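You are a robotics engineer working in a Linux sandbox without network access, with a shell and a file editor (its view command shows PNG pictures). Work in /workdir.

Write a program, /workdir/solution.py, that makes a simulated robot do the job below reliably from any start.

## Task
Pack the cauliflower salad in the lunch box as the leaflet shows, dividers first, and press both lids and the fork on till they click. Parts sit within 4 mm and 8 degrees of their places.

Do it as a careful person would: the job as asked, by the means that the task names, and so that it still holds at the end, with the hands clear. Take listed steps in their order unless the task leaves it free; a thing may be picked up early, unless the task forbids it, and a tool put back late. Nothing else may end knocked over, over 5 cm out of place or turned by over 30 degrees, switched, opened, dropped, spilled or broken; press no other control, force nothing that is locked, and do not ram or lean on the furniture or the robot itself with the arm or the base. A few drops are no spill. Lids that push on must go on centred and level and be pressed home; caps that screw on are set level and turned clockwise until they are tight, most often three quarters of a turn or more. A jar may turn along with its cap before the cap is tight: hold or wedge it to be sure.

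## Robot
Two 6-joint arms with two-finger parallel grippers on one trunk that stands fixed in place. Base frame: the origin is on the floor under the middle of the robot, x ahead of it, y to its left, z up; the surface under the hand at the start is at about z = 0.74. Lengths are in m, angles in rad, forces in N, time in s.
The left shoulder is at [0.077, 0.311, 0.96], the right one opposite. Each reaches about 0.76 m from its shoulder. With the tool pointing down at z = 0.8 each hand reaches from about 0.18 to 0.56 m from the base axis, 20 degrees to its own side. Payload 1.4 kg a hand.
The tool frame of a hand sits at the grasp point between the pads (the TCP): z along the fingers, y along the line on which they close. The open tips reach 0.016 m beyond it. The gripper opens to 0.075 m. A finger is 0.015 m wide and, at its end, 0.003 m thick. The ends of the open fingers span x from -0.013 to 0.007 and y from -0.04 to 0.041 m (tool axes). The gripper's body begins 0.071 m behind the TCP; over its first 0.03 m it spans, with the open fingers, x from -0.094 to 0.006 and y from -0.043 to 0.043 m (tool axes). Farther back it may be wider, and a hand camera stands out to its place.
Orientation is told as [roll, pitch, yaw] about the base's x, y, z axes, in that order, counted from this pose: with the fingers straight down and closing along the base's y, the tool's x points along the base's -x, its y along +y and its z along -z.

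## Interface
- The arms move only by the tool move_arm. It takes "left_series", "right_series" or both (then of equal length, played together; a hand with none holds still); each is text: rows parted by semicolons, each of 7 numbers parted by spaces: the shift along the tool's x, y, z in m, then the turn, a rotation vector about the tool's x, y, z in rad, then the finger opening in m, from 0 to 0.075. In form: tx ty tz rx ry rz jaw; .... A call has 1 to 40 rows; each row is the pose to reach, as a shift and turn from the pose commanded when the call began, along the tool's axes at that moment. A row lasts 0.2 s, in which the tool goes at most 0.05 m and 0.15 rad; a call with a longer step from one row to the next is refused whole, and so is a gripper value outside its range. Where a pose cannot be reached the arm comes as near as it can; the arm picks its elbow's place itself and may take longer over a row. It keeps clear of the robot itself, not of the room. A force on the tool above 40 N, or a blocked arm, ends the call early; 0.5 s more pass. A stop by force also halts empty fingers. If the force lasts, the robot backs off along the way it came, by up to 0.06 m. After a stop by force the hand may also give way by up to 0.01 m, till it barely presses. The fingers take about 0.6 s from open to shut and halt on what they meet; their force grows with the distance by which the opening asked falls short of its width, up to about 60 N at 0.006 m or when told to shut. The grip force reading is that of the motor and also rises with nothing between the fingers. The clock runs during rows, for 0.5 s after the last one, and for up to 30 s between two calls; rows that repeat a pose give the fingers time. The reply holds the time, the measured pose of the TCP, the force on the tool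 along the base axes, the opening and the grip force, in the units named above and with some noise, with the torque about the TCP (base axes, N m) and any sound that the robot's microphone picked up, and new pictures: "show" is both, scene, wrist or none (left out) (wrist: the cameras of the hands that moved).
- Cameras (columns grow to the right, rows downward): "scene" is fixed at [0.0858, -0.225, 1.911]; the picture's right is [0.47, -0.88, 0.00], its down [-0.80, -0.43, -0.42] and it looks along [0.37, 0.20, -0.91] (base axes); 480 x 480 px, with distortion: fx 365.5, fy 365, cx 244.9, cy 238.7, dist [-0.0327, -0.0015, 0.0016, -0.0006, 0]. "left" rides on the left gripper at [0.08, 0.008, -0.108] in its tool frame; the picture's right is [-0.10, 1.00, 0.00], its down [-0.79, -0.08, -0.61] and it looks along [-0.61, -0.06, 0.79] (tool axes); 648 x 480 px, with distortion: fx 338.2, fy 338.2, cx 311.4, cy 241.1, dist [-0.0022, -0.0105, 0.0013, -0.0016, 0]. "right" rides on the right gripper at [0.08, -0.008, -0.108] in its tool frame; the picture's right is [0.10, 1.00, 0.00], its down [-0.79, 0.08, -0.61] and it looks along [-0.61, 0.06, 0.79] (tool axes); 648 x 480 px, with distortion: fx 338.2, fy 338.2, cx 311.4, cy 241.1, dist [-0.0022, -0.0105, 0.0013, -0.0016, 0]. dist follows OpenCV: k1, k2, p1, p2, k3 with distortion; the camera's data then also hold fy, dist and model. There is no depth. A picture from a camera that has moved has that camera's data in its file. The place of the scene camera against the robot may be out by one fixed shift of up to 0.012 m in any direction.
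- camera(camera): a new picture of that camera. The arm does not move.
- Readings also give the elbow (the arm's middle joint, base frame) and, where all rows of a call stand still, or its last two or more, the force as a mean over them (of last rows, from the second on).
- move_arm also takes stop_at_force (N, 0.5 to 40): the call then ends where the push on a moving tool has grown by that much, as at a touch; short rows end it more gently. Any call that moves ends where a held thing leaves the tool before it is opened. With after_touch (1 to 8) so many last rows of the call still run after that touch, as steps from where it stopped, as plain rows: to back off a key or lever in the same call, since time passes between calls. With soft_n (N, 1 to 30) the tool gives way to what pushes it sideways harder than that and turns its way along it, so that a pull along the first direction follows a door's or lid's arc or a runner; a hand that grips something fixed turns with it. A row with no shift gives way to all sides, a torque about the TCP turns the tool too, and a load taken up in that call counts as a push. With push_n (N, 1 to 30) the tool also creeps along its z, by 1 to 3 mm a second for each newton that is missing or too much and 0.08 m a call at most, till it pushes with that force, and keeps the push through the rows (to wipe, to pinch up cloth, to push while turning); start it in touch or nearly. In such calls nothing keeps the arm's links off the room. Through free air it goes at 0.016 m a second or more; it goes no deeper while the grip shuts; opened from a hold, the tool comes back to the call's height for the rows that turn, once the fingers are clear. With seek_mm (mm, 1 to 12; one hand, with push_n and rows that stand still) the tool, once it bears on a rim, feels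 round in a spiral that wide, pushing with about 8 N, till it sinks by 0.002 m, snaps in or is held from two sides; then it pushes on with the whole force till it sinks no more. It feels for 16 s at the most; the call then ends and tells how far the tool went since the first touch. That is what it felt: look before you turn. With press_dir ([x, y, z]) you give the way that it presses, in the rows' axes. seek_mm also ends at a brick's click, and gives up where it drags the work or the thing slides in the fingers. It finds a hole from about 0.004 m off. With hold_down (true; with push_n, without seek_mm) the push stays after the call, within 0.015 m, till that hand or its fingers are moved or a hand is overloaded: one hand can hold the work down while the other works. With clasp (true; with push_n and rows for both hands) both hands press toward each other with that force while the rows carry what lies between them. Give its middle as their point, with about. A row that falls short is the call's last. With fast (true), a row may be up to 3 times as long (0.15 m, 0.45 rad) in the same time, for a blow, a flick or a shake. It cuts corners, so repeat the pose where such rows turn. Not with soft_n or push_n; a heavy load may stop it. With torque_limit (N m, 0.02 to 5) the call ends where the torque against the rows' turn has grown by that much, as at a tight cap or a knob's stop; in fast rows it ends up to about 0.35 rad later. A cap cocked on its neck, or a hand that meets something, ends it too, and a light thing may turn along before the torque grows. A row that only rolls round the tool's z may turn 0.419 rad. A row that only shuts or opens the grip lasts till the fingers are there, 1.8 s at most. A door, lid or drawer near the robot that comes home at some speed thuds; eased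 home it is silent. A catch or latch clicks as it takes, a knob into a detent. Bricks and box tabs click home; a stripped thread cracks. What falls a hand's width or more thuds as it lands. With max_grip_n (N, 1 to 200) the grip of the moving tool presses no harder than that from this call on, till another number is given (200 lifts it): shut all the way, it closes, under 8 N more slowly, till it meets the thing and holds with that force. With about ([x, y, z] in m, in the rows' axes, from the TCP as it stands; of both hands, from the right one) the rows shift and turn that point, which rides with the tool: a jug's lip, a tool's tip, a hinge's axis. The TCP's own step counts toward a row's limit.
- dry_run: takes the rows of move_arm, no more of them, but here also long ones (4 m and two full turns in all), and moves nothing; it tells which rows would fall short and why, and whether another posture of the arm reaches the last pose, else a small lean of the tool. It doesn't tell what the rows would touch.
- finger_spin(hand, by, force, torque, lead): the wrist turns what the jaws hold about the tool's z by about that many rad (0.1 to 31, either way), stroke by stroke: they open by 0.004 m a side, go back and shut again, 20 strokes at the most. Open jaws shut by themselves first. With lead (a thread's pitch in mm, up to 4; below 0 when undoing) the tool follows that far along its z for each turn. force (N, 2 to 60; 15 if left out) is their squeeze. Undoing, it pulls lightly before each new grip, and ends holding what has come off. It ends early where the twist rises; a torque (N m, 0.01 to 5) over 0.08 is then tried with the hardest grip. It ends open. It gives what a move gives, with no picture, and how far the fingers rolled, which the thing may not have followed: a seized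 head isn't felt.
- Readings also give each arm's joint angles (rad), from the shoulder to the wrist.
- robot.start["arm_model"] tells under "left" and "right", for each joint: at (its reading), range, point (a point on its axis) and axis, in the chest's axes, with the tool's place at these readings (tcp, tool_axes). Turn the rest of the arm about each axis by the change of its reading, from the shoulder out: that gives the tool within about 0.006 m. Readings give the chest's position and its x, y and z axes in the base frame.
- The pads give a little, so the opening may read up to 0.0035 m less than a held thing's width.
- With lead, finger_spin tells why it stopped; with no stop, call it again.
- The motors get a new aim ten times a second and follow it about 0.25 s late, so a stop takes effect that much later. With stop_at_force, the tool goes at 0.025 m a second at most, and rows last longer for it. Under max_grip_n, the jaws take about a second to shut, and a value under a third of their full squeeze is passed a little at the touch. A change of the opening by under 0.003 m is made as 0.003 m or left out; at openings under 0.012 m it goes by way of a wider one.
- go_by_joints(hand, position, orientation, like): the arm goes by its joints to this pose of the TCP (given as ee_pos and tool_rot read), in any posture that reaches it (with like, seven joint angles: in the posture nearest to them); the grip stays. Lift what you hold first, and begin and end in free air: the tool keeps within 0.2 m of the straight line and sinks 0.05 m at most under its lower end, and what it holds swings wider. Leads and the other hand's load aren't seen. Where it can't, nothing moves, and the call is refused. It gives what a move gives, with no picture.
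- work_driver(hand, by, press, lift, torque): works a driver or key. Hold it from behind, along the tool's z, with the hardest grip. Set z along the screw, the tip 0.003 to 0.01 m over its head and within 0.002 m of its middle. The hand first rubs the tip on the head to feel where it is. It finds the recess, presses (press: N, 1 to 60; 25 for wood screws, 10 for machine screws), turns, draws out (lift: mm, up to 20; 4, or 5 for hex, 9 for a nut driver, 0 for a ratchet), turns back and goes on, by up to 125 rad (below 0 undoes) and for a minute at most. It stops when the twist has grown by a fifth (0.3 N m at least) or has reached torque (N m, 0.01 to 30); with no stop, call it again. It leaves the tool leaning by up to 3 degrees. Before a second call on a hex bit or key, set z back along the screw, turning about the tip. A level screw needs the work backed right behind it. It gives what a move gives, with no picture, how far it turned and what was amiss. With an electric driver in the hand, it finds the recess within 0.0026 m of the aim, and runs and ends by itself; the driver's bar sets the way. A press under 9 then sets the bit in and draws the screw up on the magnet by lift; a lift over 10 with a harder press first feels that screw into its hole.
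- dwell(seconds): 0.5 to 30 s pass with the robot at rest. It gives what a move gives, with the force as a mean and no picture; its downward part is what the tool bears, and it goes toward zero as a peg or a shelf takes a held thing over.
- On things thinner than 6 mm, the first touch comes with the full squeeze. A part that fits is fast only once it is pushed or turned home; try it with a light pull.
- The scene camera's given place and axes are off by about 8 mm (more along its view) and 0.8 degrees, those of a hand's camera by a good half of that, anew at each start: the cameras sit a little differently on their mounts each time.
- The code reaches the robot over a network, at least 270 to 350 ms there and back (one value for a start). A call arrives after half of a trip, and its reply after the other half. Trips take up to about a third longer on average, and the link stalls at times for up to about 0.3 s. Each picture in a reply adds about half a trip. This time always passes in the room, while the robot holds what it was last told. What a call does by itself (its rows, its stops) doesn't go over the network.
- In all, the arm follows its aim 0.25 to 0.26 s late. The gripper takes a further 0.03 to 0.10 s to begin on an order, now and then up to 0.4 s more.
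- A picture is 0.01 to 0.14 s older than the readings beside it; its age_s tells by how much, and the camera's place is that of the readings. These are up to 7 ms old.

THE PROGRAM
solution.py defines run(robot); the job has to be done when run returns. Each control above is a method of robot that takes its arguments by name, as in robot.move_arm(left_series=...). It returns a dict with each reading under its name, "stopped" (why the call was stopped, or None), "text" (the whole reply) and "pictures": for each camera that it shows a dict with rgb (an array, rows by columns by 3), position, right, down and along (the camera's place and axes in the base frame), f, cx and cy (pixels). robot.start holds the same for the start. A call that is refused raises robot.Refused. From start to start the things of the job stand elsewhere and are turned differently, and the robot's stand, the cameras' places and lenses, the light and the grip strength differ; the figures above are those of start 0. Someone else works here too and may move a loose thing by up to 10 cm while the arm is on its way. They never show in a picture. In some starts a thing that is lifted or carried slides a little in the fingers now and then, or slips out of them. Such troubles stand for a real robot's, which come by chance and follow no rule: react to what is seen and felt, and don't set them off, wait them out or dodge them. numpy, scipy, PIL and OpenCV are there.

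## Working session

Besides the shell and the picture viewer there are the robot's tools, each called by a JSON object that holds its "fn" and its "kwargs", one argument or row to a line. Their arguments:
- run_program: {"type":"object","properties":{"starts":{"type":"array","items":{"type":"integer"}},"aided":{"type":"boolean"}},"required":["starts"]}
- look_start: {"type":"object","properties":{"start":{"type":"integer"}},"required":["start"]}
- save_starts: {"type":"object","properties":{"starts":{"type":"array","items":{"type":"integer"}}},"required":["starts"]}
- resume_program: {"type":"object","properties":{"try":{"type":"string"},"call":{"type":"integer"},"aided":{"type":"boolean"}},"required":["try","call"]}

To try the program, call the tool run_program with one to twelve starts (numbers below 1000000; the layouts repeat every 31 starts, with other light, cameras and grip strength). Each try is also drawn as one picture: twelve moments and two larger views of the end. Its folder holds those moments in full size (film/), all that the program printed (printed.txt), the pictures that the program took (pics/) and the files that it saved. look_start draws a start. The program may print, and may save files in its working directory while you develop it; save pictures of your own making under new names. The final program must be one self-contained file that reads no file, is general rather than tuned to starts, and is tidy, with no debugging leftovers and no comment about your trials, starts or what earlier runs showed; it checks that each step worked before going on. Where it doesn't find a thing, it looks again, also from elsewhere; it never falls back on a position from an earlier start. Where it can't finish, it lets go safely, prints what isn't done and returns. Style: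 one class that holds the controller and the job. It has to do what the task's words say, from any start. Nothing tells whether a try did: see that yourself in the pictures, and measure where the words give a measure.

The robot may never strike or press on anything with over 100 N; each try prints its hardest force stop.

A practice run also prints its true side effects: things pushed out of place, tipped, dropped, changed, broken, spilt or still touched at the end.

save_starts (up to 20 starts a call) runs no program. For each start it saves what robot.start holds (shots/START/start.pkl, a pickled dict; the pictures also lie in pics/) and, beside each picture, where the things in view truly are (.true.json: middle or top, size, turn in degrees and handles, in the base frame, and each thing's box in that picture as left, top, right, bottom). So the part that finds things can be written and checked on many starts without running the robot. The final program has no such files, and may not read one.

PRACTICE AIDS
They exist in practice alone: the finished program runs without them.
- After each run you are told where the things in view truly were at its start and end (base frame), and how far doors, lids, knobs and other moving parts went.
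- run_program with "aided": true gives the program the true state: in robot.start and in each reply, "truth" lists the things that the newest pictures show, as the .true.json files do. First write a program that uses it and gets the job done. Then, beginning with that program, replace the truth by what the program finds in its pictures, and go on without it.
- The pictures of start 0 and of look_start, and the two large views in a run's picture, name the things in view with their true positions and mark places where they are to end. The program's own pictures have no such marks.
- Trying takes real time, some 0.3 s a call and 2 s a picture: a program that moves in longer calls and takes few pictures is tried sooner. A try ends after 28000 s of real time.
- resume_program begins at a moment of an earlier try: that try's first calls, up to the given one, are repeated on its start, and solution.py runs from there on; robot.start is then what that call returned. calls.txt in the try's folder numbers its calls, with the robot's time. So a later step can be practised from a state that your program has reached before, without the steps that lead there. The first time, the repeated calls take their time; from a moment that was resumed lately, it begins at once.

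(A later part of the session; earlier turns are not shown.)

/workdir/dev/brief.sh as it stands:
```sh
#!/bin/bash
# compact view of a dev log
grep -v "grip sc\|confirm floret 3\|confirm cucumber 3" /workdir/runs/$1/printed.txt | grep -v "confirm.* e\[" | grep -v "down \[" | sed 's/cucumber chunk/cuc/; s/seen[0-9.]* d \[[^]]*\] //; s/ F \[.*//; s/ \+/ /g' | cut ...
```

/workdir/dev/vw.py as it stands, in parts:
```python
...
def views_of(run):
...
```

{"fn": "run_program", "kwargs": {
  "starts": [42,64,67,69],
  "aided": true
}}

```text
start 42: the program ran to its end; ended at 2114 s after 869 calls; force stops 0; side effects: none; picture: runs/035_start42/film.png
truly, at the start (base frame, m): lunch box middle [0.386, 0.027, 0.765], turned -94.0 degrees; divider middle [0.248, -0.19, 0.767], turned -103.0 degrees; divider middle [0.291, -0.2, 0.767], turned -103.0 degrees; raw floret middle [0.372, 0.433, 0.765], turned -90.0 degrees; raw floret middle [0.393, 0.524, 0.757], turned -62.0 degrees; raw floret middle [0.471, 0.532, 0.757], turned -43.0 degrees; raw floret middle [0.45, 0.344, 0.765], turned 65.0 degrees; raw floret middle [0.361, 0.205, 0.757], turned 174.0 degrees; raw floret middle [0.455, 0.19, 0.757], turned -79.0 degrees; cucumber chunk middle [0.274, 0.33, 0.752], turned 4.0 degrees; cucumber chunk middle [0.442, 0.262, 0.76], turned 106.0 degrees; cucumber chunk middle [0.558, 0.281, 0.76], turned -119.0 degrees; sweet corn cup middle [0.278, 0.227, 0.759], turned -90.0 degrees; dressing pot middle [0.251, 0.159, 0.758], turned 106.0 degrees; dressing pot lid middle [0.284, 0.416, 0.746], turned -128.0 degrees; lunch box lid middle [0.448, -0.364, 0.754], turned -91.0 degrees
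truly, at the end (base frame, m): lunch box middle [0.385, 0.027, 0.765], turned -94.0 degrees; divider middle [0.383, -0.019, 0.766], turned 176.0 degrees; divider middle [0.386, 0.037, 0.766], turned 176.0 degrees; raw floret middle [0.337, 0.069, 0.761], turned -49.0 degrees; raw floret middle [0.392, 0.116, 0.761], turned -154.0 degrees; raw floret middle [0.387, 0.066, 0.761], turned -139.0 degrees; raw floret middle [0.34, 0.119, 0.761], turned -57.0 degrees; raw floret middle [0.438, 0.063, 0.761], turned 82.0 degrees; raw floret middle [0.442, 0.111, 0.761], turned -67.0 degrees; cucumber chunk middle [0.333, 0.011, 0.756], turned -165.0 degrees; cucumber chunk middle [0.435, 0.007, 0.756], turned 11.0 degrees; cucumber chunk middle [0.384, 0.011, 0.756], turned -163.0 degrees; sweet corn cup middle [0.341, -0.052, 0.763], turned 175.0 degrees; dressing pot middle [0.418, -0.056, 0.762], turned 101.0 degrees; dressing pot lid middle [0.418, -0.056, 0.778], turned 169.0 degrees; lunch box lid middle [0.385, 0.027, 0.797], turned -94.0 degrees
t[0.4, 0.0, -0.1] t0 TRUE[0.7, -0.1, 0.3] t0
741 DONE floret
741 INSPECT 3
747   confirm cucumber 3 sc0.82 seen0.87 d [0.4, -0.1, -0.3] est[0.9, 1.0, -0.8] t1 TRUE[0.1, 0.3, -0.0] t0
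747   confirm cucumber 3 sc0.70 seen0.89 d [-0.0, -0.2, 0.1] est[0.4, -1.2, -0.2] t1 TRUE[0.1, -2.0, -0.0] t0
747   confirm cucumber 3 sc0.79 seen0.92 d [0.4, -0.2, -0.1] est[0.4, 1.3, -0.5] t2 TRUE[-0.0, 1.2, -0.0] t180
747 DONE cucumber chunk
747 PICK lunch box lid [ 0.448 -0.364] right cost0.0 direct
750   confirm lunch bo 1 sc0.99 seen0.75 d [-1.1, 0.3, 0.3] e[-0.9, 0.6, -1.1] t0/0
761   down [-1.2, 0.2, 1.0] [-0.6, 0.6, 0.3] att [-1.0, 7.0, -0.0] F [-2.0, 0.0, 2.0]
   ! 764 move_arm ['heard: thud', 'stopped in row 8 (right hand): the held thing left the tool; the commanded pose is now the measured one']
766   PUT FAILED
766 STUDY lunch box lid [ 0.406 -0.353]
772   studied [0.91] e[0.8, -0.0, -0.9] t0/0
772 PICK lunch box lid [ 0.406 -0.363] right cost0.0 direct
774   confirm lunch bo 1 sc0.99 seen0.78 d [-2.0, 0.6, -0.1] e[-1.2, 0.5, -0.9] t0/0
781   down [0.4, -0.3, 0.6] [0.1, -0.2, -0.0] att [0.0, -0.0, -0.0] F [0.0, -1.0, 2.0]
785   grip sc0.96 seen0.53 w 59.8 d [-0.8, -0.3, -0.2] [0.1, 0.1, -0.2] e[0.7, 0.6, -0.3] t0/1
798   down [-0.8, 0.6, 1.0] [-0.0, -0.0, 0.1] att [-4.0, -0.0, 0.0] F [1.0, 0.0, 3.0]
798   let go est[-0.8, 0.6, 2.0] t0 F [1.0, 0.0, 3.0]
800 PRESS lunch box lid
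804   covered
804   confirm lunch bo 1 sc0.95 seen0.70 d [-0.6, -1.6, 2.2] est[-0.5, -1.5, 2.2] t0 TRUE[0.0, 0.0, 2.5] t0
810   down [-0.5, 0.6, 2.3] [-0.7, 0.5, -0.1] att [-4.0, 9.0, 0.0] F [-2.0, 2.0, 7.0]
   ! 815 move_arm ['heard: snap']
817   pressed 16 True
817 DONE lunch box lid
817 PICK fork [0.225 0.009] left cost0.6 direct
819   confirm fork 1 sc0.98 seen0.60 d [-1.3, -0.2, -0.1] 
830   down [1.2, -2.4, -0.2] [-0.1, -0.2, 0.5] att [-83.0, -7.0, 0.0] F [-3.0, 7.0, 1.0]
835   grip sc0.89 seen0.38 w 13.4 d [0.1, -0.3, 1.8] [0.0, -0.1, 0.0] 
843   down [0.7, 0.3, 0.3] [0.1, -0.2, 0.0] att [86.0, -7.0, 0.0] F [-0.0, 0.0, 3.0]
843   let go est[0.7, 0.4, 1.1] t0 F [-0.0, 0.0, 3.0]
845 INSPECT 1
851   confirm fork 3 sc0.84 seen0.80 d [0.8, 0.0, 0.5] est[0.5, 0.1, 0.5] t3
851 PRESS fork
854   confirm fork 1 sc0.92 seen0.77 d [-0.3, -2.1, 0.1] est[0.4, -2.0, 0.5] t2
862   down [0.5, -0.6, 3.6] [0.1, -0.9, -0.4] att [-94.0, 9.0, 0.0] F [1.0, -1.0, 6.0]
   ! 866 move_arm ['heard: snap']
868   pressed 13 True
868 DONE fork
The lunch box is packed and shut, with the fork on it.
869 END 1463 137

start 64: the program ran to its end; ended at 1824 s after 808 calls; force stops 0; side effects: none; picture: runs/035_start64/film.png
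truly, at the start (base frame, m): lunch box middle [0.503, 0.022, 0.765], turned -90.0 degrees; divider middle [0.366, -0.209, 0.767], turned -99.0 degrees; divider middle [0.41, -0.216, 0.767], turned -99.0 degrees; raw floret middle [0.598, 0.518, 0.757], turned -85.0 degrees; raw floret middle [0.665, 0.514, 0.757], turned -67.0 degrees; raw floret middle [0.366, 0.405, 0.757], turned 89.0 degrees; raw floret middle [0.414, 0.418, 0.756], turned -88.0 degrees; raw floret middle [0.527, 0.529, 0.757], turned 65.0 degrees; raw floret middle [0.348, 0.321, 0.757], turned -36.0 degrees; cucumber chunk middle [0.51, 0.376, 0.76], turned -107.0 degrees; cucumber chunk middle [0.623, 0.422, 0.76], turned 90.0 degrees; cucumber chunk middle [0.66, 0.312, 0.76], turned -109.0 degrees; sweet corn cup middle [0.384, 0.246, 0.759], turned -85.0 degrees; dressing pot middle [0.365, 0.131, 0.758], turned -88.0 degrees; dressing pot lid middle [0.386, 0.52, 0.746], turned -176.0 degrees; lunch box lid middle [0.574, -0.437, 0.754], turned -103.0 degrees
truly, at the end (base frame, m): lunch box middle [0.505, 0.023, 0.765], turned -90.0 degrees; divider middle [0.505, -0.023, 0.766], turned 180.0 degrees; divider middle [0.504, 0.034, 0.766], turned 180.0 degrees; raw floret middle [0.455, 0.063, 0.761], turned 126.0 degrees; raw floret middle [0.505, 0.061, 0.761], turned -153.0 degrees; raw floret middle [0.455, 0.114, 0.761], turned -102.0 degrees; raw floret middle [0.556, 0.064, 0.761], turned 155.0 degrees; raw floret middle [0.505, 0.112, 0.761], turned -86.0 degrees; raw floret middle [0.557, 0.11, 0.761], turned -125.0 degrees; cucumber chunk middle [0.454, 0.005, 0.756], turned 73.0 degrees; cucumber chunk middle [0.504, 0.003, 0.756], turned -1.0 degrees; cucumber chunk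 middle [0.555, 0.004, 0.756], turned 145.0 degrees; sweet corn cup middle [0.466, -0.058, 0.763], turned -175.0 degrees; dressing pot middle [0.544, -0.057, 0.762], turned -1.0 degrees; dressing pot lid middle [0.55, -0.066, 0.782], turned 48.0 degrees; lunch box lid middle [0.574, -0.437, 0.754], turned -103.0 degrees
0.0, 0.0, 2.0]
710   grip sc0.00 seen0.78 w 51.3 d [0.4, -0.1, 1.3] [0.0, -0.3, 0.0] e[-0.1, 0.7, 1.1] t0/0
724   down [4.7, -4.2, 7.8] [-1.0, -1.5, 0.9] att [-60.0, 37.0, -0.0] F [3.0, -2.0, 4.0]
730   grip sc0.40 seen0.78 w 51.3 d [2.0, -0.0, 1.6] [0.0, 0.8, -0.0] e[0.8, 0.7, -2.2] t0/26
735   grip sc0.33 seen0.79 w 51.3 d [0.2, 0.1, 0.0] [0.0, 0.2, -0.0] e[0.3, 1.0, -4.2] t1/26
737   down [3.3, -3.2, 5.0] [0.7, -2.3, 0.6] att [-60.0, 38.0, -1.0] F [1.0, -1.0, 4.0]
741   let go est[7.5, -4.0, 2.7] t2 F [-2.0, 1.0, 3.0]
743 PRESS dressing pot lid
747   confirm dressing 1 sc0.39 seen0.76 d [5.8, -2.4, 0.3] est[7.1, -2.7, 0.3] t0 TRUE[6.9, -7.6, 4.0] t23
747   pressed None False
747 STUDY dressing pot lid [ 0.551 -0.06 ]
753   studied [0.11, 0.91] est[7.0, -7.5, 3.4] t21 TRUE[6.7, -7.7, 4.0] t23
753 NO PLAN dressing pot lid [ 0.549 -0.063  0.776] 21.8
753 STUDY dressing pot lid [ 0.549 -0.063]
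759   studied [0.13, 0.89] est[7.1, -7.6, 3.8] t22 TRUE[6.8, -7.7, 4.0] t23
759 NO PLAN dressing pot lid [ 0.55  -0.063  0.777] 22.9
759 STUDY dressing pot lid [ 0.55  -0.063]
765   studied [0.09, 0.89] est[7.0, -7.5, 3.9] t22 TRUE[6.8, -7.7, 4.0] t23
765 NO PLAN dressing pot lid [ 0.549 -0.063  0.776] 22.9
765 STUDY dressing pot lid [ 0.549 -0.063]
771   studied [0.12, 0.92] est[7.1, -7.4, 3.4] t22 TRUE[6.8, -7.7, 4.0] t23
771 NO PLAN dressing pot lid [ 0.55  -0.063  0.776] 22.2
771 STUDY dressing pot lid [ 0.55  -0.063]
777   studied [0.12, 0.91] est[6.9, -7.5, 3.6] t22 TRUE[6.8, -7.7, 4.0] t23
777 NO PLAN dressing pot lid [ 0.549 -0.063  0.776] 22.2
777 STUDY dressing pot lid [ 0.549 -0.063]
783   studied [0.14, 0.91] est[7.1, -7.5, 3.5] t22 TRUE[6.8, -7.7, 4.0] t23
783 NO PLAN dressing pot lid [ 0.55  -0.063  0.776] 22.2
783 STUDY dressing pot lid [ 0.55  -0.063]
789   studied [0.13, 0.9] est[6.9, -7.6, 3.8] t22 TRUE[6.8, -7.7, 4.0] t23
789 NO PLAN dressing pot lid [ 0.549 -0.063  0.776] 22.8
789 STUDY dressing pot lid [ 0.549 -0.063]
795   studied [0.12, 0.91] est[7.1, -7.6, 3.8] t22 TRUE[6.8, -7.7, 4.0] t23
795 NO PLAN dressing pot lid [ 0.55  -0.063  0.776] 22.9
795 STUDY dressing pot lid [ 0.55  -0.063]
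801   studied [0.1, 0.92] est[6.9, -7.5, 3.7] t22 TRUE[6.9, -7.7, 4.0] t23
801 NO PLAN dressing pot lid [ 0.548 -0.063  0.776] 22.3
801 STUDY dressing pot lid [ 0.548 -0.063]
807   studied [0.09, 0.91] est[7.0, -7.6, 3.9] t22 TRUE[6.9, -7.6, 4.0] t23
Stopped: a dressing pot lid is not in its place
Not done: dressing pot lid, lunch box lid, fork
808 END 1111 57

start 67: the program ran to its end; ended at 1654 s after 710 calls; force stops 0; side effects: none; picture: runs/035_start67/film.png
truly, at the start (base frame, m): lunch box middle [0.445, -0.113, 0.765], turned -89.0 degrees; divider middle [0.304, -0.335, 0.767], turned -80.0 degrees; divider middle [0.347, -0.328, 0.767], turned -80.0 degrees; raw floret middle [0.434, 0.432, 0.757], turned -111.0 degrees; raw floret middle [0.485, 0.097, 0.757], turned -22.0 degrees; raw floret middle [0.567, 0.428, 0.757], turned -31.0 degrees; raw floret middle [0.585, 0.348, 0.765], turned 93.0 degrees; raw floret middle [0.498, 0.257, 0.765], turned 98.0 degrees; raw floret middle [0.605, 0.267, 0.765], turned -140.0 degrees; cucumber chunk middle [0.401, 0.219, 0.76], turned -81.0 degrees; cucumber chunk middle [0.32, 0.434, 0.752], turned -177.0 degrees; cucumber chunk middle [0.4, 0.064, 0.752], turned 63.0 degrees; sweet corn cup middle [0.309, 0.003, 0.759], turned -121.0 degrees; dressing pot middle [0.318, 0.221, 0.758], turned -123.0 degrees; dressing pot lid middle [0.323, 0.321, 0.746], turned -53.0 degrees; lunch box lid middle [0.51, -0.488, 0.754], turned 80.0 degrees
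truly, at the end (base frame, m): lunch box middle [0.445, -0.112, 0.765], turned -89.0 degrees; divider middle [0.446, -0.158, 0.766], turned -179.0 degrees; divider middle [0.445, -0.101, 0.766], turned -179.0 degrees; raw floret middle [0.444, -0.025, 0.761], turned 160.0 degrees; raw floret middle [0.494, -0.023, 0.761], turned 8.0 degrees; raw floret middle [0.444, -0.074, 0.761], turned -120.0 degrees; raw floret middle [0.393, -0.074, 0.761], turned -10.0 degrees; raw floret middle [0.495, -0.072, 0.761], turned -51.0 degrees; raw floret middle [0.391, -0.023, 0.761], turned 161.0 degrees; cucumber chunk middle [0.395, -0.13, 0.756], turned -95.0 degrees; cucumber chunk middle [0.445, -0.129, 0.756], turned -146.0 degrees; cucumber chunk middle [0.496, -0.128, 0.756], turned 154.0 degrees; sweet corn cup middle [0.408, -0.194, 0.763], turned -31.0 degrees; dressing pot middle [0.486, -0.193, 0.762], turned -92.0 degrees; dressing pot lid middle [0.486, -0.193, 0.778], turned 23.0 degrees; lunch box lid middle [0.445, -0.112, 0.797], turned 91.0 degrees
onfirm floret 3 sc0.98 seen0.98 d [0.0, 0.1, 0.2] est[-0.4, -1.3, 0.3] t0 TRUE[0.7, -1.3, 0.3] t0
603   confirm floret 3 sc0.88 seen0.85 d [0.2, 0.1, 0.0] est[0.9, 0.6, -0.1] t0 TRUE[0.7, -0.3, 0.3] t0
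603   confirm floret 3 sc0.95 seen0.89 d [-0.0, 0.0, 0.1] est[-1.0, 0.6, 0.0] t0 TRUE[-1.3, 0.8, 0.3] t0
603   confirm floret 3 sc0.98 seen1.00 d [0.1, -0.0, 0.1] est[0.2, -2.5, 0.2] t0 TRUE[0.7, -2.2, 0.3] t0
603   confirm floret 3 sc0.97 seen0.92 d [-0.1, -0.0, 0.1] est[-0.7, -0.5, 0.1] t0 TRUE[-0.2, -0.2, 0.3] t0
603 DONE floret
603 INSPECT 3
609   confirm cucumber 3 sc0.82 seen0.96 d [0.3, 0.1, -0.1] est[0.5, 0.4, -0.2] t1 TRUE[0.7, 0.2, -0.0] t0
609   confirm cucumber 3 sc0.84 seen0.82 d [0.4, 0.2, -0.2] est[-0.2, 0.9, -0.4] t1 TRUE[-0.3, 1.3, -0.0] t0
609   confirm cucumber 3 sc0.85 seen0.89 d [0.2, 0.3, -0.2] est[1.0, 0.7, 0.0] t1 TRUE[0.7, 0.1, -0.0] t0
609 DONE cucumber chunk
609 PICK lunch box lid [ 0.51  -0.489] right cost0.0 direct
611   confirm lunch bo 1 sc1.00 seen0.75 d [0.1, -0.8, -0.6] e[0.1, -1.5, -0.8] t0/0
621   down [0.2, -0.0, 0.7] [-0.7, -0.1, 0.8] att [-10.0, 7.0, -0.0] F [1.0, -1.0, 2.0]
625   grip sc0.93 seen0.56 w 59.9 d [0.2, 0.5, 0.1] [-0.2, 0.0, 0.6] e[0.8, 0.6, -1.7] t0/0
640   down [-0.3, -0.3, 0.2] [-0.0, 0.1, -0.1] att [2.0, 8.0, -0.0] F [0.0, 0.0, 3.0]
640   let go est[-0.3, -0.3, 1.2] t0 F [0.0, 0.0, 3.0]
642 PRESS lunch box lid
645   covered
645   confirm lunch bo 1 sc0.95 seen0.73 d [-0.4, 0.3, 0.7] est[-0.4, 0.3, 0.7] t0 TRUE[-0.0, -1.0, 2.5] t0
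651   down [-2.4, -1.0, 1.9] [0.1, 1.2, -0.4] att [1.0, 6.0, -0.0] F [-1.0, 0.0, 4.0]
   ! 656 move_arm ['heard: snap']
658   pressed 16 True
658 DONE lunch box lid
658 PICK fork [ 0.309 -0.159] right cost0.2 direct
660   confirm fork 1 sc1.00 seen0.57 d [-0.0, -0.9, -0.2] 
671   down [1.4, 1.2, 1.7] [-0.3, -0.1, -0.1] att [81.0, 0.0, -0.0] F [-0.0, -0.0, 3.0]
675   grip sc0.98 seen0.43 w 13.3 d [-0.0, 0.5, 1.1] [-0.0, 0.4, 0.1] 
681   down [0.0, 0.2, 0.5] [-0.1, -0.1, -0.1] att [91.0, -0.0, 0.0] F [-2.0, -1.0, 2.0]
681   let go est[-0.0, 0.2, 1.6] t0 F [-2.0, -1.0, 2.0]
683 INSPECT 1
689   confirm fork 3 sc0.82 seen0.80 d [1.2, 0.7, -0.4] est[0.9, 0.7, -0.4] t2
689 PRESS fork
692   confirm fork 1 sc0.89 seen0.64 d [-0.5, -0.3, -0.1] est[0.5, 0.5, -0.5] t2
701   down [1.0, 0.4, 4.0] [-0.1, 0.3, -0.7] att [91.0, 6.0, 0.0] F [3.0, 2.0, 7.0]
   ! 707 move_arm ['heard: snap']
709   pressed 19 True
709 DONE fork
The lunch box is packed and shut, with the fork on it.
710 END 1029 52

start 69: the program ran to its end; ended at 2115 s after 866 calls; force stops 0; side effects: none; picture: runs/035_start69/film.png
truly, at the start (base frame, m): lunch box middle [0.553, 0.072, 0.765], turned -90.0 degrees; divider middle [0.412, -0.215, 0.767], turned -103.0 degrees; divider middle [0.455, -0.225, 0.767], turned -103.0 degrees; raw floret middle [0.522, 0.483, 0.765], turned -90.0 degrees; raw floret middle [0.704, 0.39, 0.765], turned 101.0 degrees; raw floret middle [0.674, 0.483, 0.765], turned 4.0 degrees; raw floret middle [0.443, 0.569, 0.757], turned 85.0 degrees; raw floret middle [0.592, 0.583, 0.757], turned -68.0 degrees; raw floret middle [0.48, 0.232, 0.757], turned -24.0 degrees; cucumber chunk middle [0.497, 0.418, 0.76], turned -10.0 degrees; cucumber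 chunk middle [0.462, 0.502, 0.752], turned 157.0 degrees; cucumber chunk middle [0.593, 0.255, 0.752], turned -61.0 degrees; sweet corn cup middle [0.402, 0.234, 0.759], turned 11.0 degrees; dressing pot middle [0.423, 0.397, 0.758], turned 93.0 degrees; dressing pot lid middle [0.363, 0.515, 0.746], turned -149.0 degrees; lunch box lid middle [0.642, -0.277, 0.754], turned -89.0 degrees
truly, at the end (base frame, m): lunch box middle [0.553, 0.071, 0.765], turned -90.0 degrees; divider middle [0.554, 0.026, 0.766], turned 180.0 degrees; divider middle [0.554, 0.083, 0.766], turned 180.0 degrees; raw floret middle [0.505, 0.16, 0.761], turned -90.0 degrees; raw floret middle [0.606, 0.113, 0.761], turned 27.0 degrees; raw floret middle [0.502, 0.111, 0.761], turned 2.0 degrees; raw floret middle [0.554, 0.161, 0.761], turned -4.0 degrees; raw floret middle [0.552, 0.11, 0.761], turned -158.0 degrees; raw floret middle [0.604, 0.162, 0.761], turned 119.0 degrees; cucumber chunk middle [0.504, 0.054, 0.756], turned -24.0 degrees; cucumber chunk middle [0.552, 0.054, 0.756], turned 113.0 degrees; cucumber chunk middle [0.606, 0.054, 0.756], turned -59.0 degrees; sweet corn cup middle [0.514, -0.01, 0.763], turned 86.0 degrees; dressing pot lid middle [0.593, -0.009, 0.778], turned -76.0 degrees; lunch box lid middle [0.553, 0.071, 0.797], turned -90.0 degrees; picnic fork middle [0.399, 0.086, 0.746], turned 56.0 degrees
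.5, -1.2, -0.3] t0 TRUE[2.8, -1.3, 0.3] t0
749   confirm floret 3 sc0.91 seen0.92 d [0.1, 0.0, 0.1] est[-1.2, 1.0, 0.1] t0 TRUE[-0.2, 0.9, 0.3] t0
749 DONE floret
749 INSPECT 3
755   confirm cucumber 3 sc0.82 seen0.90 d [0.3, -0.0, -0.2] est[-0.4, -0.2, -0.2] t1 TRUE[-0.9, -0.8, -0.0] t0
755   confirm cucumber 3 sc0.87 seen0.88 d [0.3, 0.0, -0.3] est[2.0, -0.3, -0.3] t0 TRUE[2.1, -0.6, -0.0] t0
755   confirm cucumber 3 sc0.85 seen0.85 d [0.3, -0.1, -0.1] est[2.5, -0.8, -0.0] t1 TRUE[2.1, -1.0, -0.0] t0
755 DONE cucumber chunk
755 PICK lunch box lid [ 0.645 -0.276] right cost3.6 direct
758   confirm lunch bo 1 sc0.89 seen0.72 d [-0.6, -1.0, -0.7] e[2.8, -0.3, -1.7] t0/0
764   down [-0.0, 0.2, -0.4] [-0.0, 0.7, 0.3] att [2.0, 45.0, 0.0] F [-0.0, 0.0, 3.0]
768   grip sc0.67 seen0.66 w 59.7 d [-0.1, 0.3, 1.6] [-0.1, -0.0, -0.1] e[2.5, 0.2, -1.3] t1/2
778   down [1.0, -0.2, 5.0] [0.3, 0.2, 0.1] att [-0.0, 44.0, -0.0] F [6.0, 6.0, -2.0]
784   grip sc0.50 seen0.65 w 59.7 d [-0.5, 0.1, 0.3] [-0.0, -0.8, 0.0] e[3.5, 0.5, 1.2] t0/0
785   down [-1.1, -1.6, 0.1] [0.0, -0.1, -0.0] att [-0.0, 43.0, -0.0] F [-8.0, -9.0, -0.0]
785   let go est[-1.1, -1.6, 1.1] t0 F [-8.0, -9.0, -0.0]
787 PRESS lunch box lid
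791   covered
791   confirm lunch bo 1 sc0.93 seen0.71 d [-2.5, -0.8, -0.7] est[-2.5, -0.8, -0.7] t0 TRUE[0.0, -1.0, 2.5] t0
797   down [1.8, -0.8, 3.5] [-0.3, -0.5, -0.0] att [-0.0, 32.0, 0.0] F [-9.0, 5.0, 2.0]
   ! 803 move_arm ['heard: snap']
805   pressed 19 True
805 DONE lunch box lid
805 NO PLAN fork [0.399 0.086 0.739] 0.0
805 STUDY fork [0.399 0.086]
811   studied [0.87, 0.58] 
811 NO PLAN fork [0.399 0.085 0.739] 0.0
811 STUDY fork [0.399 0.085]
817   studied [0.89] 
817 NO PLAN fork [0.399 0.085 0.74 ] 0.0
817 STUDY fork [0.399 0.085]
823   studied [0.89] 
823 NO PLAN fork [0.399 0.085 0.74 ] 0.0
823 STUDY fork [0.399 0.085]
829   studied [0.89] 
829 NO PLAN fork [0.399 0.085 0.74 ] 0.0
829 STUDY fork [0.399 0.085]
835   studied [0.85, 0.54] 
835 NO PLAN fork [0.399 0.085 0.74 ] 0.0
835 STUDY fork [0.399 0.085]
841   studied [0.9] 
841 NO PLAN fork [0.4   0.085 0.74 ] 0.0
841 STUDY fork [0.4   0.085]
847   studied [0.89] 
847 NO PLAN fork [0.399 0.085 0.74 ] 0.0
847 STUDY fork [0.399 0.085]
853   studied [0.89] 
853 NO PLAN fork [0.399 0.085 0.739] 0.0
853 STUDY fork [0.399 0.085]
859   studied [0.9] 
859 NO PLAN fork [0.399 0.085 0.74 ] 0.0
859 STUDY fork [0.399 0.085]
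865   studied [0.89] 
Stopped: a fork is not in its place
Not done: fork
866 END 1328 68
```

```bash
cd /workdir/dev && grep -n "" ../runs/035_start64/printed.txt | awk -F: '{$1="";print}' | awk '/DONE corn cup/{f=1} f' | head -50 | cut -c1-170; cat s88.py; cat s49.py
```

```text
 665 DONE corn cup
 665 PICK dressing pot [0.365 0.132] right cost0.5 direct
 668   confirm dressing 1 sc0.94 seen1.00 d [0.9, -0.1, 0.9] e[1.1, 1.1, 0.6] t0/0
 678   down [-0.9, -1.1, -0.1] [-0.6, -0.7, -0.1] att [-15.0, 30.0, 0.0] F [-2.0, -3.0, 3.0]
 682   grip sc0.10 seen0.50 w 44.4 d [0.1, -0.1, -0.1] [-0.0, -0.1, 0.0] e[0.3, -0.2, -1.1] t0/1
 689   down [0.6, 0.0, 2.3] [0.4, -0.3, -0.6] att [74.0, 31.0, 0.0] F [1.0, 0.0, 2.0]
 689   let go est[0.7, 0.1, 2.3] t0 F [1.0, 0.0, 2.0]
 692   confirm dressing 1 sc0.85 seen0.97 d [1.2, -0.2, -0.3] est[1.2, -0.2, -0.3] t0 TRUE[2.3, 0.5, -0.3] t0
 692 DONE dressing pot
 692 PICK dressing pot lid [0.388 0.522] left cost3.3 direct
 695   confirm dressing 1 sc1.00 seen1.00 d [1.5, 0.9, 0.5] e[3.1, 2.6, 1.4] t0/0
 705   down [1.2, 0.2, 1.0] [-0.2, 0.3, 0.4] att [75.0, 37.0, 0.0] F [0.0, 0.0, 2.0]
 710   grip sc0.00 seen0.78 w 51.3 d [0.4, -0.1, 1.3] [0.0, -0.3, 0.0] e[-0.1, 0.7, 1.1] t0/0
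 724   down [4.7, -4.2, 7.8] [-1.0, -1.5, 0.9] att [-60.0, 37.0, -0.0] F [3.0, -2.0, 4.0]
 730   grip sc0.40 seen0.78 w 51.3 d [2.0, -0.0, 1.6] [0.0, 0.8, -0.0] e[0.8, 0.7, -2.2] t0/26
 735   grip sc0.33 seen0.79 w 51.3 d [0.2, 0.1, 0.0] [0.0, 0.2, -0.0] e[0.3, 1.0, -4.2] t1/26
 737   down [3.3, -3.2, 5.0] [0.7, -2.3, 0.6] att [-60.0, 38.0, -1.0] F [1.0, -1.0, 4.0]
 741   let go est[7.5, -4.0, 2.7] t2 F [-2.0, 1.0, 3.0]
 743 PRESS dressing pot lid
 747   confirm dressing 1 sc0.39 seen0.76 d [5.8, -2.4, 0.3] est[7.1, -2.7, 0.3] t0 TRUE[6.9, -7.6, 4.0] t23
 747   pressed None False
 747 STUDY dressing pot lid [ 0.551 -0.06 ]
 753   studied [0.11, 0.91] est[7.0, -7.5, 3.4] t21 TRUE[6.7, -7.7, 4.0] t23
 753 NO PLAN dressing pot lid [ 0.549 -0.063  0.776] 21.8
 753 STUDY dressing pot lid [ 0.549 -0.063]
 759   studied [0.13, 0.89] est[7.1, -7.6, 3.8] t22 TRUE[6.8, -7.7, 4.0] t23
 759 NO PLAN dressing pot lid [ 0.55  -0.063  0.777] 22.9
 759 STUDY dressing pot lid [ 0.55  -0.063]
 765   studied [0.09, 0.89] est[7.0, -7.5, 3.9] t22 TRUE[6.8, -7.7, 4.0] t23
 765 NO PLAN dressing pot lid [ 0.549 -0.063  0.776] 22.9
 765 STUDY dressing pot lid [ 0.549 -0.063]
 771   studied [0.12, 0.92] est[7.1, -7.4, 3.4] t22 TRUE[6.8, -7.7, 4.0] t23
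 771 NO PLAN dressing pot lid [ 0.55  -0.063  0.776] 22.2
 771 STUDY dressing pot lid [ 0.55  -0.063]
 777   studied [0.12, 0.91] est[6.9, -7.5, 3.6] t22 TRUE[6.8, -7.7, 4.0] t23
 777 NO PLAN dressing pot lid [ 0.549 -0.063  0.776] 22.2
 777 STUDY dressing pot lid [ 0.549 -0.063]
 783   studied [0.14, 0.91] est[7.1, -7.5, 3.5] t22 TRUE[6.8, -7.7, 4.0] t23
 783 NO PLAN dressing pot lid [ 0.55  -0.063  0.776] 22.2
 783 STUDY dressing pot lid [ 0.55  -0.063]
 789   studied [0.13, 0.9] est[6.9, -7.6, 3.8] t22 TRUE[6.8, -7.7, 4.0] t23
 789 NO PLAN dressing pot lid [ 0.549 -0.063  0.776] 22.8
 789 STUDY dressing pot lid [ 0.549 -0.063]
 795   studied [0.12, 0.91] est[7.1, -7.6, 3.8] t22 TRUE[6.8, -7.7, 4.0] t23
 795 NO PLAN dressing pot lid [ 0.55  -0.063  0.776] 22.9
 795 STUDY dressing pot lid [ 0.55  -0.063]
 801   studied [0.1, 0.92] est[6.9, -7.5, 3.7] t22 TRUE[6.9, -7.7, 4.0] t23
 801 NO PLAN dressing pot lid [ 0.548 -0.063  0.776] 22.3
 801 STUDY dressing pot lid [ 0.548 -0.063]
 807   studied [0.09, 0.91] est[7.0, -7.6, 3.9] t22 TRUE[6.9, -7.6, 4.0] t23
"""crops around a kind of thing: RUN kind x y n1 n2 ..."""
from vw import *
run,k=sys.argv[1],KIND[sys.argv[2]];p=np.array([float(sys.argv[3]),float(sys.argv[4]),.76]);ns=[int(a) for a in sys.argv[5:]];ims=[]
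for v in views_of(run):
    if v.n not in ns: continue
    view=build(v);S=3;im=cv2.resize(np.clip(view.image,0,255).astype(np.uint8),None,fx=S,fy=S,interpolation=cv2.INTER_CUBIC)
    own=[P for n,P,pl,h in v.things if n==k.name and length(P[:2,3]-p[:2])<.03]
    for P in own:
        for piece in k.parts: dots(im,view,outline(view,apply(P,piece.corners),.006)[0],(255,0,0),S)
    u=np.clip(project(view,p[None])[0],(75,75),(648-75,480-75))*S;u=u.astype(int)
    im=im[u[1]-225:u[1]+225,u[0]-225:u[0]+225].copy();cv2.putText(im,str(v.n),(5,20),0,.7,(255,255,0),2);ims.append(im)
sheet(ims,3)
from vw import *
run=sys.argv[1];ns=[int(a) for a in sys.argv[2:]]
ims=[]
V=views_of(run)
for i,v in enumerate(V):
    if v.n not in ns: continue
    view=build(v);im=np.clip(view.image*1.0,0,255).astype(np.uint8).copy()
    nxt=V[min(i+1,len(V)-1)]
    for k,P,pl,h in v.things:
        if k in('floret','cucumber chunk') and not h: continue
        for piece in KIND[k].parts:
            if in_view(view,P[:3,3]) or h: dots(im,view,outline(view,apply(P,piece.corners),.004)[0],(255,0,0) if h else (0,0,255))
    dots(im,view,outline(view,apply(v.box,BOX_SHELL.corners),.008)[0],(255,255,0))
    ims.append(im)
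sheet(ims,2)
```

```bash
cd /workdir/dev && ./brief.sh 035_start69 | head -120
```

```text
58 SURVEY
77 missing [] unsure []
77 PICK divider [ 0.457 -0.226] right cost2.2 direct
105 let go est[1.0, -0.4, 2.0] t0
108 confirm divider 1 sc1.00 est[-0.2, -0.5, -0.0] t0 TRUE[-0.0, -0.5, 0.0] t0
108 PICK divider [ 0.414 -0.216] right cost0.5 direct
143 let go est[-0.5, -0.5, 2.0] t0
146 confirm divider 1 sc1.00 est[-1.6, -0.0, -0.2] t0 TRUE[1.0, -0.0, 0.0] t0
146 DONE divider
146 PICK floret [0.48 0.233] left cost3.4 direct
161 PICK FAILED w 54.0
161 STUDY floret [0.48 0.233]
168 admit [('floret', 0.66), ('floret', 0.41)] [('floret', 'e[1.2, 1.1, -0.1] t0/0')]
168 studied [0.32, 0.25, 0.38, 0.18, 0.15, 0.2, 0.26, 0.24, 0.16, 0.21, 0.41] e[54.1, -57.4, -1.1] t0/0
168 STUDY floret [0.427 0.291]
174 studied [0.97] e[1.0, 0.8, -0.4] t0/0
174 PICK floret [0.427 0.291] left cost3.4 direct
206 let go est[0.3, 0.6, 0.5] t0
209 confirm floret 1 sc0.91 est[-0.7, 0.8, -0.0] t0 TRUE[-0.5, 2.0, 0.3] t0
209 PICK floret [0.706 0.39 ] left cost6.0 direct
238 let go est[-0.4, 0.3, 2.1] t0
241 confirm floret 1 sc0.84 est[-2.6, -1.6, 0.0] t0 TRUE[-2.9, -1.4, 0.3] t0
241 INSPECT 1
247 PICK floret [0.604 0.109] left cost2.6 direct
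249 confirm floret 1 sc0.95 est[-3.2, -1.4, 0.1] t0 TRUE[-3.5, -0.6, 0.3] t0
272 let go est[-0.0, -0.0, 0.3] t1
275 confirm floret 1 sc0.94 est[1.3, 1.9, 0.1] t0 TRUE[1.8, 3.0, 0.3] t0
275 PICK floret [0.522 0.485] left cost3.6 direct
301 let go est[0.1, -0.1, 1.8] t0
304 confirm floret 1 sc0.99 est[1.4, -1.3, 0.1] t0 TRUE[2.2, -0.7, 0.3] t0
304 PICK floret [0.677 0.485] left cost6.0 [ 0.38 -0.04]
332 PICK floret [ 0.377 -0.039] left cost3.1 direct
360 let go est[-0.1, -0.2, 1.0] t0
363 confirm floret 1 sc0.95 est[0.5, 0.3, -0.0] t0 TRUE[-0.4, -0.7, 0.3] t0
363 PICK floret [0.443 0.571] left cost0.8 direct
387 let go est[0.1, 0.2, 3.2] t0
390 confirm floret 1 sc0.94 est[0.3, 0.6, -0.0] t0 TRUE[0.3, -0.2, 0.3] t0
390 PICK floret [0.593 0.584] left cost2.6 direct
424 let go est[-0.4, 0.5, 0.4] t0
427 confirm floret 1 sc0.87 est[-1.1, -0.0, 0.1] t0 TRUE[-1.3, -1.3, 0.3] t0
427 INSPECT 6
433 DONE floret
433 PICK cuc [0.595 0.256] left cost3.6 direct
472 let go est[-1.0, -2.4, 22.8] t11
475 confirm cucumber 1 sc0.84 est[1.6, 0.0, 0.6] t0 TRUE[2.1, -0.6, -0.0] t0
475 PICK cuc [0.497 0.419] left cost4.3 direct
508 let go est[1.9, -0.8, 20.5] t5
511 confirm cucumber 1 sc0.88 est[2.1, -0.8, 0.3] t0 TRUE[1.1, -1.1, -0.0] t0
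511 PICK cuc [0.462 0.504] left cost2.9 direct
539 let go est[-0.2, -0.1, 19.1] t0
542 confirm cucumber 1 sc0.81 est[-0.9, -0.1, 0.4] t0 TRUE[-0.8, -0.8, -0.0] t0
542 INSPECT 3
548 DONE cuc
548 PICK corn cup [0.402 0.234] left cost2.3 [ 0.4 -0.04]
572 PICK corn cup [ 0.398 -0.041] right cost0.8 direct
602 let go est[1.1, 0.6, -0.1] t0
605 confirm corn cup 1 sc0.79 est[-0.0, 0.5, -0.7] t0 TRUE[0.2, -0.4, -0.3] t0
605 DONE corn cup
605 PICK dressing pot [0.424 0.399] left cost4.3 [ 0.4 -0.04]
629 PICK dressing pot [ 0.399 -0.04 ] right cost2.8 direct
645 box sh0.34 0.5 z 1.0 e [7.2, -2.2]
677 let go est[2.1, 1.3, 1.2] t1
680 confirm dressing 1 sc0.75 est[-0.2, -0.3, -0.2] t0 TRUE[-0.3, -0.8, -0.3] t0
680 DONE dressing pot
680 PICK dressing pot lid [0.363 0.517] left cost6.3 [ 0.4 -0.04]
704 PICK dressing pot lid [ 0.399 -0.042] right cost4.4 direct
724 let go est[-0.1, -0.3, 2.0] t0
726 PRESS dressing pot lid
729 confirm dressing 1 sc0.88 est[0.2, 0.3, 0.5] t0 TRUE[-0.6, -0.9, 1.0] t0
 ! 740 move_arm ['heard: snap']
742 pressed 10 True
742 DONE dressing pot lid
742 INSPECT 6
749 DONE floret
749 INSPECT 3
755 DONE cuc
755 PICK lunch box lid [ 0.645 -0.276] right cost3.6 direct
785 let go est[-1.1, -1.6, 1.1] t0
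787 PRESS lunch box lid
791 covered
791 confirm lunch bo 1 sc0.93 est[-2.5, -0.8, -0.7] t0 TRUE[0.0, -1.0, 2.5] t0
 ! 803 move_arm ['heard: snap']
805 pressed 19 True
805 DONE lunch box lid
805 NO PLAN fork [0.399 0.086 0.739] 0.0
805 STUDY fork [0.399 0.086]
811 studied [0.87, 0.58] 
811 NO PLAN fork [0.399 0.085 0.739] 0.0
811 STUDY fork [0.399 0.085]
817 studied [0.89] 
817 NO PLAN fork [0.399 0.085 0.74 ] 0.0
817 STUDY fork [0.399 0.085]
823 studied [0.89] 
823 NO PLAN fork [0.399 0.085 0.74 ] 0.0
823 STUDY fork [0.399 0.085]
829 studied [0.89] 
829 NO PLAN fork [0.399 0.085 0.74 ] 0.0
829 STUDY fork [0.399 0.085]
835 studied [0.85, 0.54] 
835 NO PLAN fork [0.399 0.085 0.74 ] 0.0
835 STUDY fork [0.399 0.085]
841 studied [0.9] 
841 NO PLAN fork [0.4 0.085 0.74 ] 0.0
841 STUDY fork [0.4 0.085]
847 studied [0.89] 
847 NO PLAN fork [0.399 0.085 0.74 ] 0.0
847 STUDY fork [0.399 0.085]
853 studied [0.89] 
853 NO PLAN fork [0.399 0.085 0.739] 0.0
853 STUDY fork [0.399 0.085]
859 studied [0.9] 
859 NO PLAN fork [0.399 0.085 0.74 ] 0.0
859 STUDY fork [0.399 0.085]
865 studied [0.89] 
Stopped: a fork is not in its place
Not done: fork
866 END 1328 68
```

```bash
cd /workdir/dev && python - <<'EOF'
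from vw import *
V=views_of('035_start64')
print([v.n for v in V if 690<v.n<750])
EOF
OMP_NUM_THREADS=1 python s49.py 035_start64 692 710 719 721 730 735 747; grep -n "" ../runs/035_start64/calls.txt | sed -n 706,742p | cut -c1-150; cat lagdata.py
```

```text
[692, 695, 710, 717, 722, 730, 735, 747, 749]
706:706 1595.7 s move_arm
707:707 1599.3 s move_arm
708:708 1608.1 s move_arm
709:709 1610.1 s move_arm
710:710 1610.4 s camera
711:711 1613.1 s move_arm
712:712 1615.3 s move_arm
713:713 1618.3 s move_arm
714:714 1620.1 s move_arm
715:715 1621.9 s move_arm
716:716 1623.5 s move_arm
717:717 1623.8 s camera
718:718 1626.3 s move_arm
719:719 1627.7 s move_arm
720:720 1629.3 s move_arm
721:721 1631.1 s move_arm
722:722 1631.4 s camera
723:723 1633.3 s move_arm
724:724 1635.3 s move_arm
725:725 1636.9 s move_arm
726:726 1638.7 s move_arm
727:727 1640.9 s move_arm
728:728 1642.7 s move_arm
729:729 1644.5 s move_arm
730:730 1644.8 s camera
731:731 1646.9 s move_arm
732:732 1649.1 s move_arm
733:733 1650.9 s move_arm
734:734 1652.5 s move_arm
735:735 1652.8 s camera
736:736 1655.5 s move_arm
737:737 1657.1 s move_arm
738:738 1658.7 s move_arm
739:739 1660.3 s move_arm
740:740 1662.1 s move_arm
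741:741 1663.7 s move_arm
742:742 1665.3 s move_arm
from vw import *
def aims_of(run):
    """(call, side, aim, motor, force, rows) after each move, rebuilt from the log"""
    L=load('/workdir/runs/'+run);cmd={s:forward(s,read_joints(s,L[0][2])) for s in('left','right')};out=[]
    for i,(a,b,r) in enumerate(L):
        if a=='move_arm':
            for s in cmd:
                if s+'_series' in b:
                    rows=np.array([[float(x) for x in row.split()] for row in b[s+'_series'].split(';')])
                    P=cmd[s]@np.array([moved(np.eye(4),row[:6]) for row in rows]);cmd[s]=P[-1]
                    out.append(Record(n=i,side=s,aims=backward(s,P),aim=backward(s,cmd[s]),q=read_joints(s,r),F=np.array(r.get(s+'_mean force',r[s+'_ft_force'])),stopped=r['stopped']))
        if a=='go_by_joints':
            o=b['orientation'];cmd[b['hand']]=frame(attitude(o[2],-o[1],o[0]),b['position'])
    return out
if __name__=='__main__':
    run,side,a,b=sys.argv[1],sys.argv[2],int(sys.argv[3]),int(sys.argv[4]);last=None
    for f in sorted(glob.glob('/workdir/runs/%s/ck*.pkl'%run),key=lambda f:int(f.split('ck')[-1][:-4]))[:14]:
        A=[x for x in pickle.load(open(f,'rb'))['arms'] if x.side==side][0];print(f.split('/')[-1],np.rint(A.lag*1e3).astype(int).tolist())
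    for m in aims_of(run):
        if m.side!=side: continue
        if a<=m.n<=b and last is not None:
            print('%4d'%m.n,'q',' '.join('%5.2f'%x for x in m.q[1:4]),'| dq',' '.join('%5.0f'%x for x in (m.q-last.q)*1e3),'| lag',' '.join('%4.0f'%x for x in (m.aim-m.q)*1e3),'| F',m.F.round(0))
        last=m
```

```bash
cd /workdir/dev && OMP_NUM_THREADS=1 python s49.py 035_start64 692 710 717 722 730 735; OMP_NUM_THREADS=1 python lagdata.py 035_start64 left 706 742 | tail -36
```

```text
ck377.pkl [[-9, -41, -21, -22, -18, -18], [9, 31, 15, 15, 17, 19]]
ck408.pkl [[-9, -41, -15, -22, -19, -18], [9, 24, 20, 15, 16, 19]]
ck436.pkl [[-9, -42, -15, -20, -18, -18], [9, 32, 21, 14, 15, 20]]
ck464.pkl [[-9, -42, -25, -22, -18, -18], [9, 26, 14, 15, 14, 18]]
 706 q  0.57  0.56  0.02 | dq    -1     1     0     0     1    -0 | lag   -3   20    2   23   10  -12 | F [0. 1. 3.]
 707 q  0.36  0.50  0.29 | dq    -3  -213   -63   267     2    -2 | lag   -4  -20  -29   12    8  -16 | F [-1.  1. -4.]
 708 q  0.96 -0.60  0.62 | dq -1005   597 -1100   330  -743  1095 | lag   -7   35  -33   32  -21   25 | F [-9.  7. -1.]
 709 q  1.07 -0.81  0.75 | dq   -15   110  -215   131   -36    58 | lag   -6   29  -19   12  -17   17 | F [-11.   7.  -1.]
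 711 q  1.06 -0.75  0.68 | dq    -0    -6    60   -69     1   -23 | lag   -4   27    4  -13  -15  -11 | F [ 2. -1.  2.]
 712 q  1.11 -0.75  0.66 | dq    -0    46     1   -21    -2    15 | lag   -4   29    2  -18  -13   15 | F [-2.  2.  2.]
 713 q  1.10 -0.66  0.54 | dq    -2    -5    96  -118     1    -1 | lag   -2   28    7  -17  -15   15 | F [ 0. -0.  2.]
 714 q  1.11 -0.67  0.57 | dq     0     9   -14    25    14     2 | lag   -3   38  -36   21    7   14 | F [-11.   7.   0.]
 715 q  1.11 -0.66  0.55 | dq    -0    -2     8   -19    -9    -0 | lag   -2   30    7  -17  -20   14 | F [ 1. -1.  3.]
 716 q  1.11 -0.66  0.55 | dq     0     1    -0     0    -2    -6 | lag   -2   29    5  -14  -13  -17 | F [-2.  2.  2.]
 718 q  1.14 -0.72  0.58 | dq    -1    33   -54    33     1    11 | lag   -2   36  -30   25  -13   21 | F [-11.   8.   1.]
 719 q  1.14 -0.71  0.59 | dq     0    -2     2     8    -0     7 | lag   -2   30  -26   19  -13   19 | F [-9.  6.  0.]
 720 q  1.14 -0.71  0.58 | dq     1     1    -0   -12    -2     1 | lag   -3   29  -24  -14  -12   14 | F [-5.  4.  1.]
 721 q  1.14 -0.72  0.58 | dq    -1     1    -2    -1    11   -22 | lag   -2   28  -22  -12   11  -12 | F [-7.  5.  1.]
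 723 q  1.15 -0.72  0.56 | dq    -1     8    -2   -17     0    -6 | lag   -1   52  -20  -15    9   -6 | F [-9.  7.  4.]
 724 q  1.14 -0.69  0.52 | dq    -0    -5    25   -42    -3     4 | lag   -0   33   21   -6   12   32 | F [ 3. -2.  4.]
 725 q  1.14 -0.68  0.50 | dq    -0    -0     9   -13    -3     4 | lag   -0   30   21    7   14   30 | F [ 2. -1.  5.]
 726 q  1.14 -0.68  0.50 | dq    -0    -1     3    -1    -1     4 | lag   -0   32   16   43   14   32 | F [ 4. -3.  5.]
 727 q  1.14 -0.69  0.52 | dq    -0     4   -11    15     1    10 | lag    0   50  -45   60   13   26 | F [-9.  5.  2.]
 728 q  1.14 -0.68  0.50 | dq    -0    -4    16   -14     1   -14 | lag    0   32   14   32   21  -12 | F [ 6. -4.  4.]
 729 q  1.12 -0.67  0.54 | dq     0   -22     1    34     2    -2 | lag   -0  -41    4    8    9  -10 | F [ 6. -4. -3.]
 731 q  1.12 -0.67  0.54 | dq    -0    -1     0    -0    12    16 | lag   -0  -43    4    8   18   14 | F [ 6. -4. -3.]
 732 q  1.13 -0.71  0.57 | dq    -1    17   -41    34     3    10 | lag    1   38  -35   30    9   19 | F [-8.  5.  1.]
 733 q  1.14 -0.72  0.57 | dq     2     1    -3     2     5   -20 | lag   -0   28  -23   19   19  -17 | F [-8.  6.  0.]
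 734 q  1.13 -0.71  0.57 | dq     0    -2     3    -3     0     3 | lag   -0   29  -26   21   12   22 | F [-4.  2.  1.]
 736 q  1.13 -0.68  0.51 | dq    -3     0    40   -65    -0     0 | lag    3   29   26  -21   12   14 | F [ 1. -2.  3.]
 737 q  1.13 -0.67  0.50 | dq     1    -1     6    -9    -3     5 | lag    2   30   18   -4   16   25 | F [ 1. -1.  4.]
 738 q  1.13 -0.67  0.50 | dq    -1     0    -0    -0     0    -1 | lag    3   29   23   -4   15   16 | F [ 1. -1.  3.]
 739 q  1.13 -0.65  0.48 | dq    -1    -1    16   -17    -2    -1 | lag    4   31    7   13   17   17 | F [ 4. -3.  4.]
 740 q  1.13 -0.66  0.48 | dq     1     1    -2     2     0     1 | lag    3   29    7   46   28   15 | F [-2.  1.  4.]
 741 q  1.13 -0.66  0.48 | dq     0     0     0     0     0     0 | lag    3   29    5   49   28   15 | F [-2.  1.  3.]
 742 q  1.13 -0.66  0.51 | dq    -0    -0     1    30    16     0 | lag    3   29    5   19   12   15 | F [-2.  1.  2.]
```

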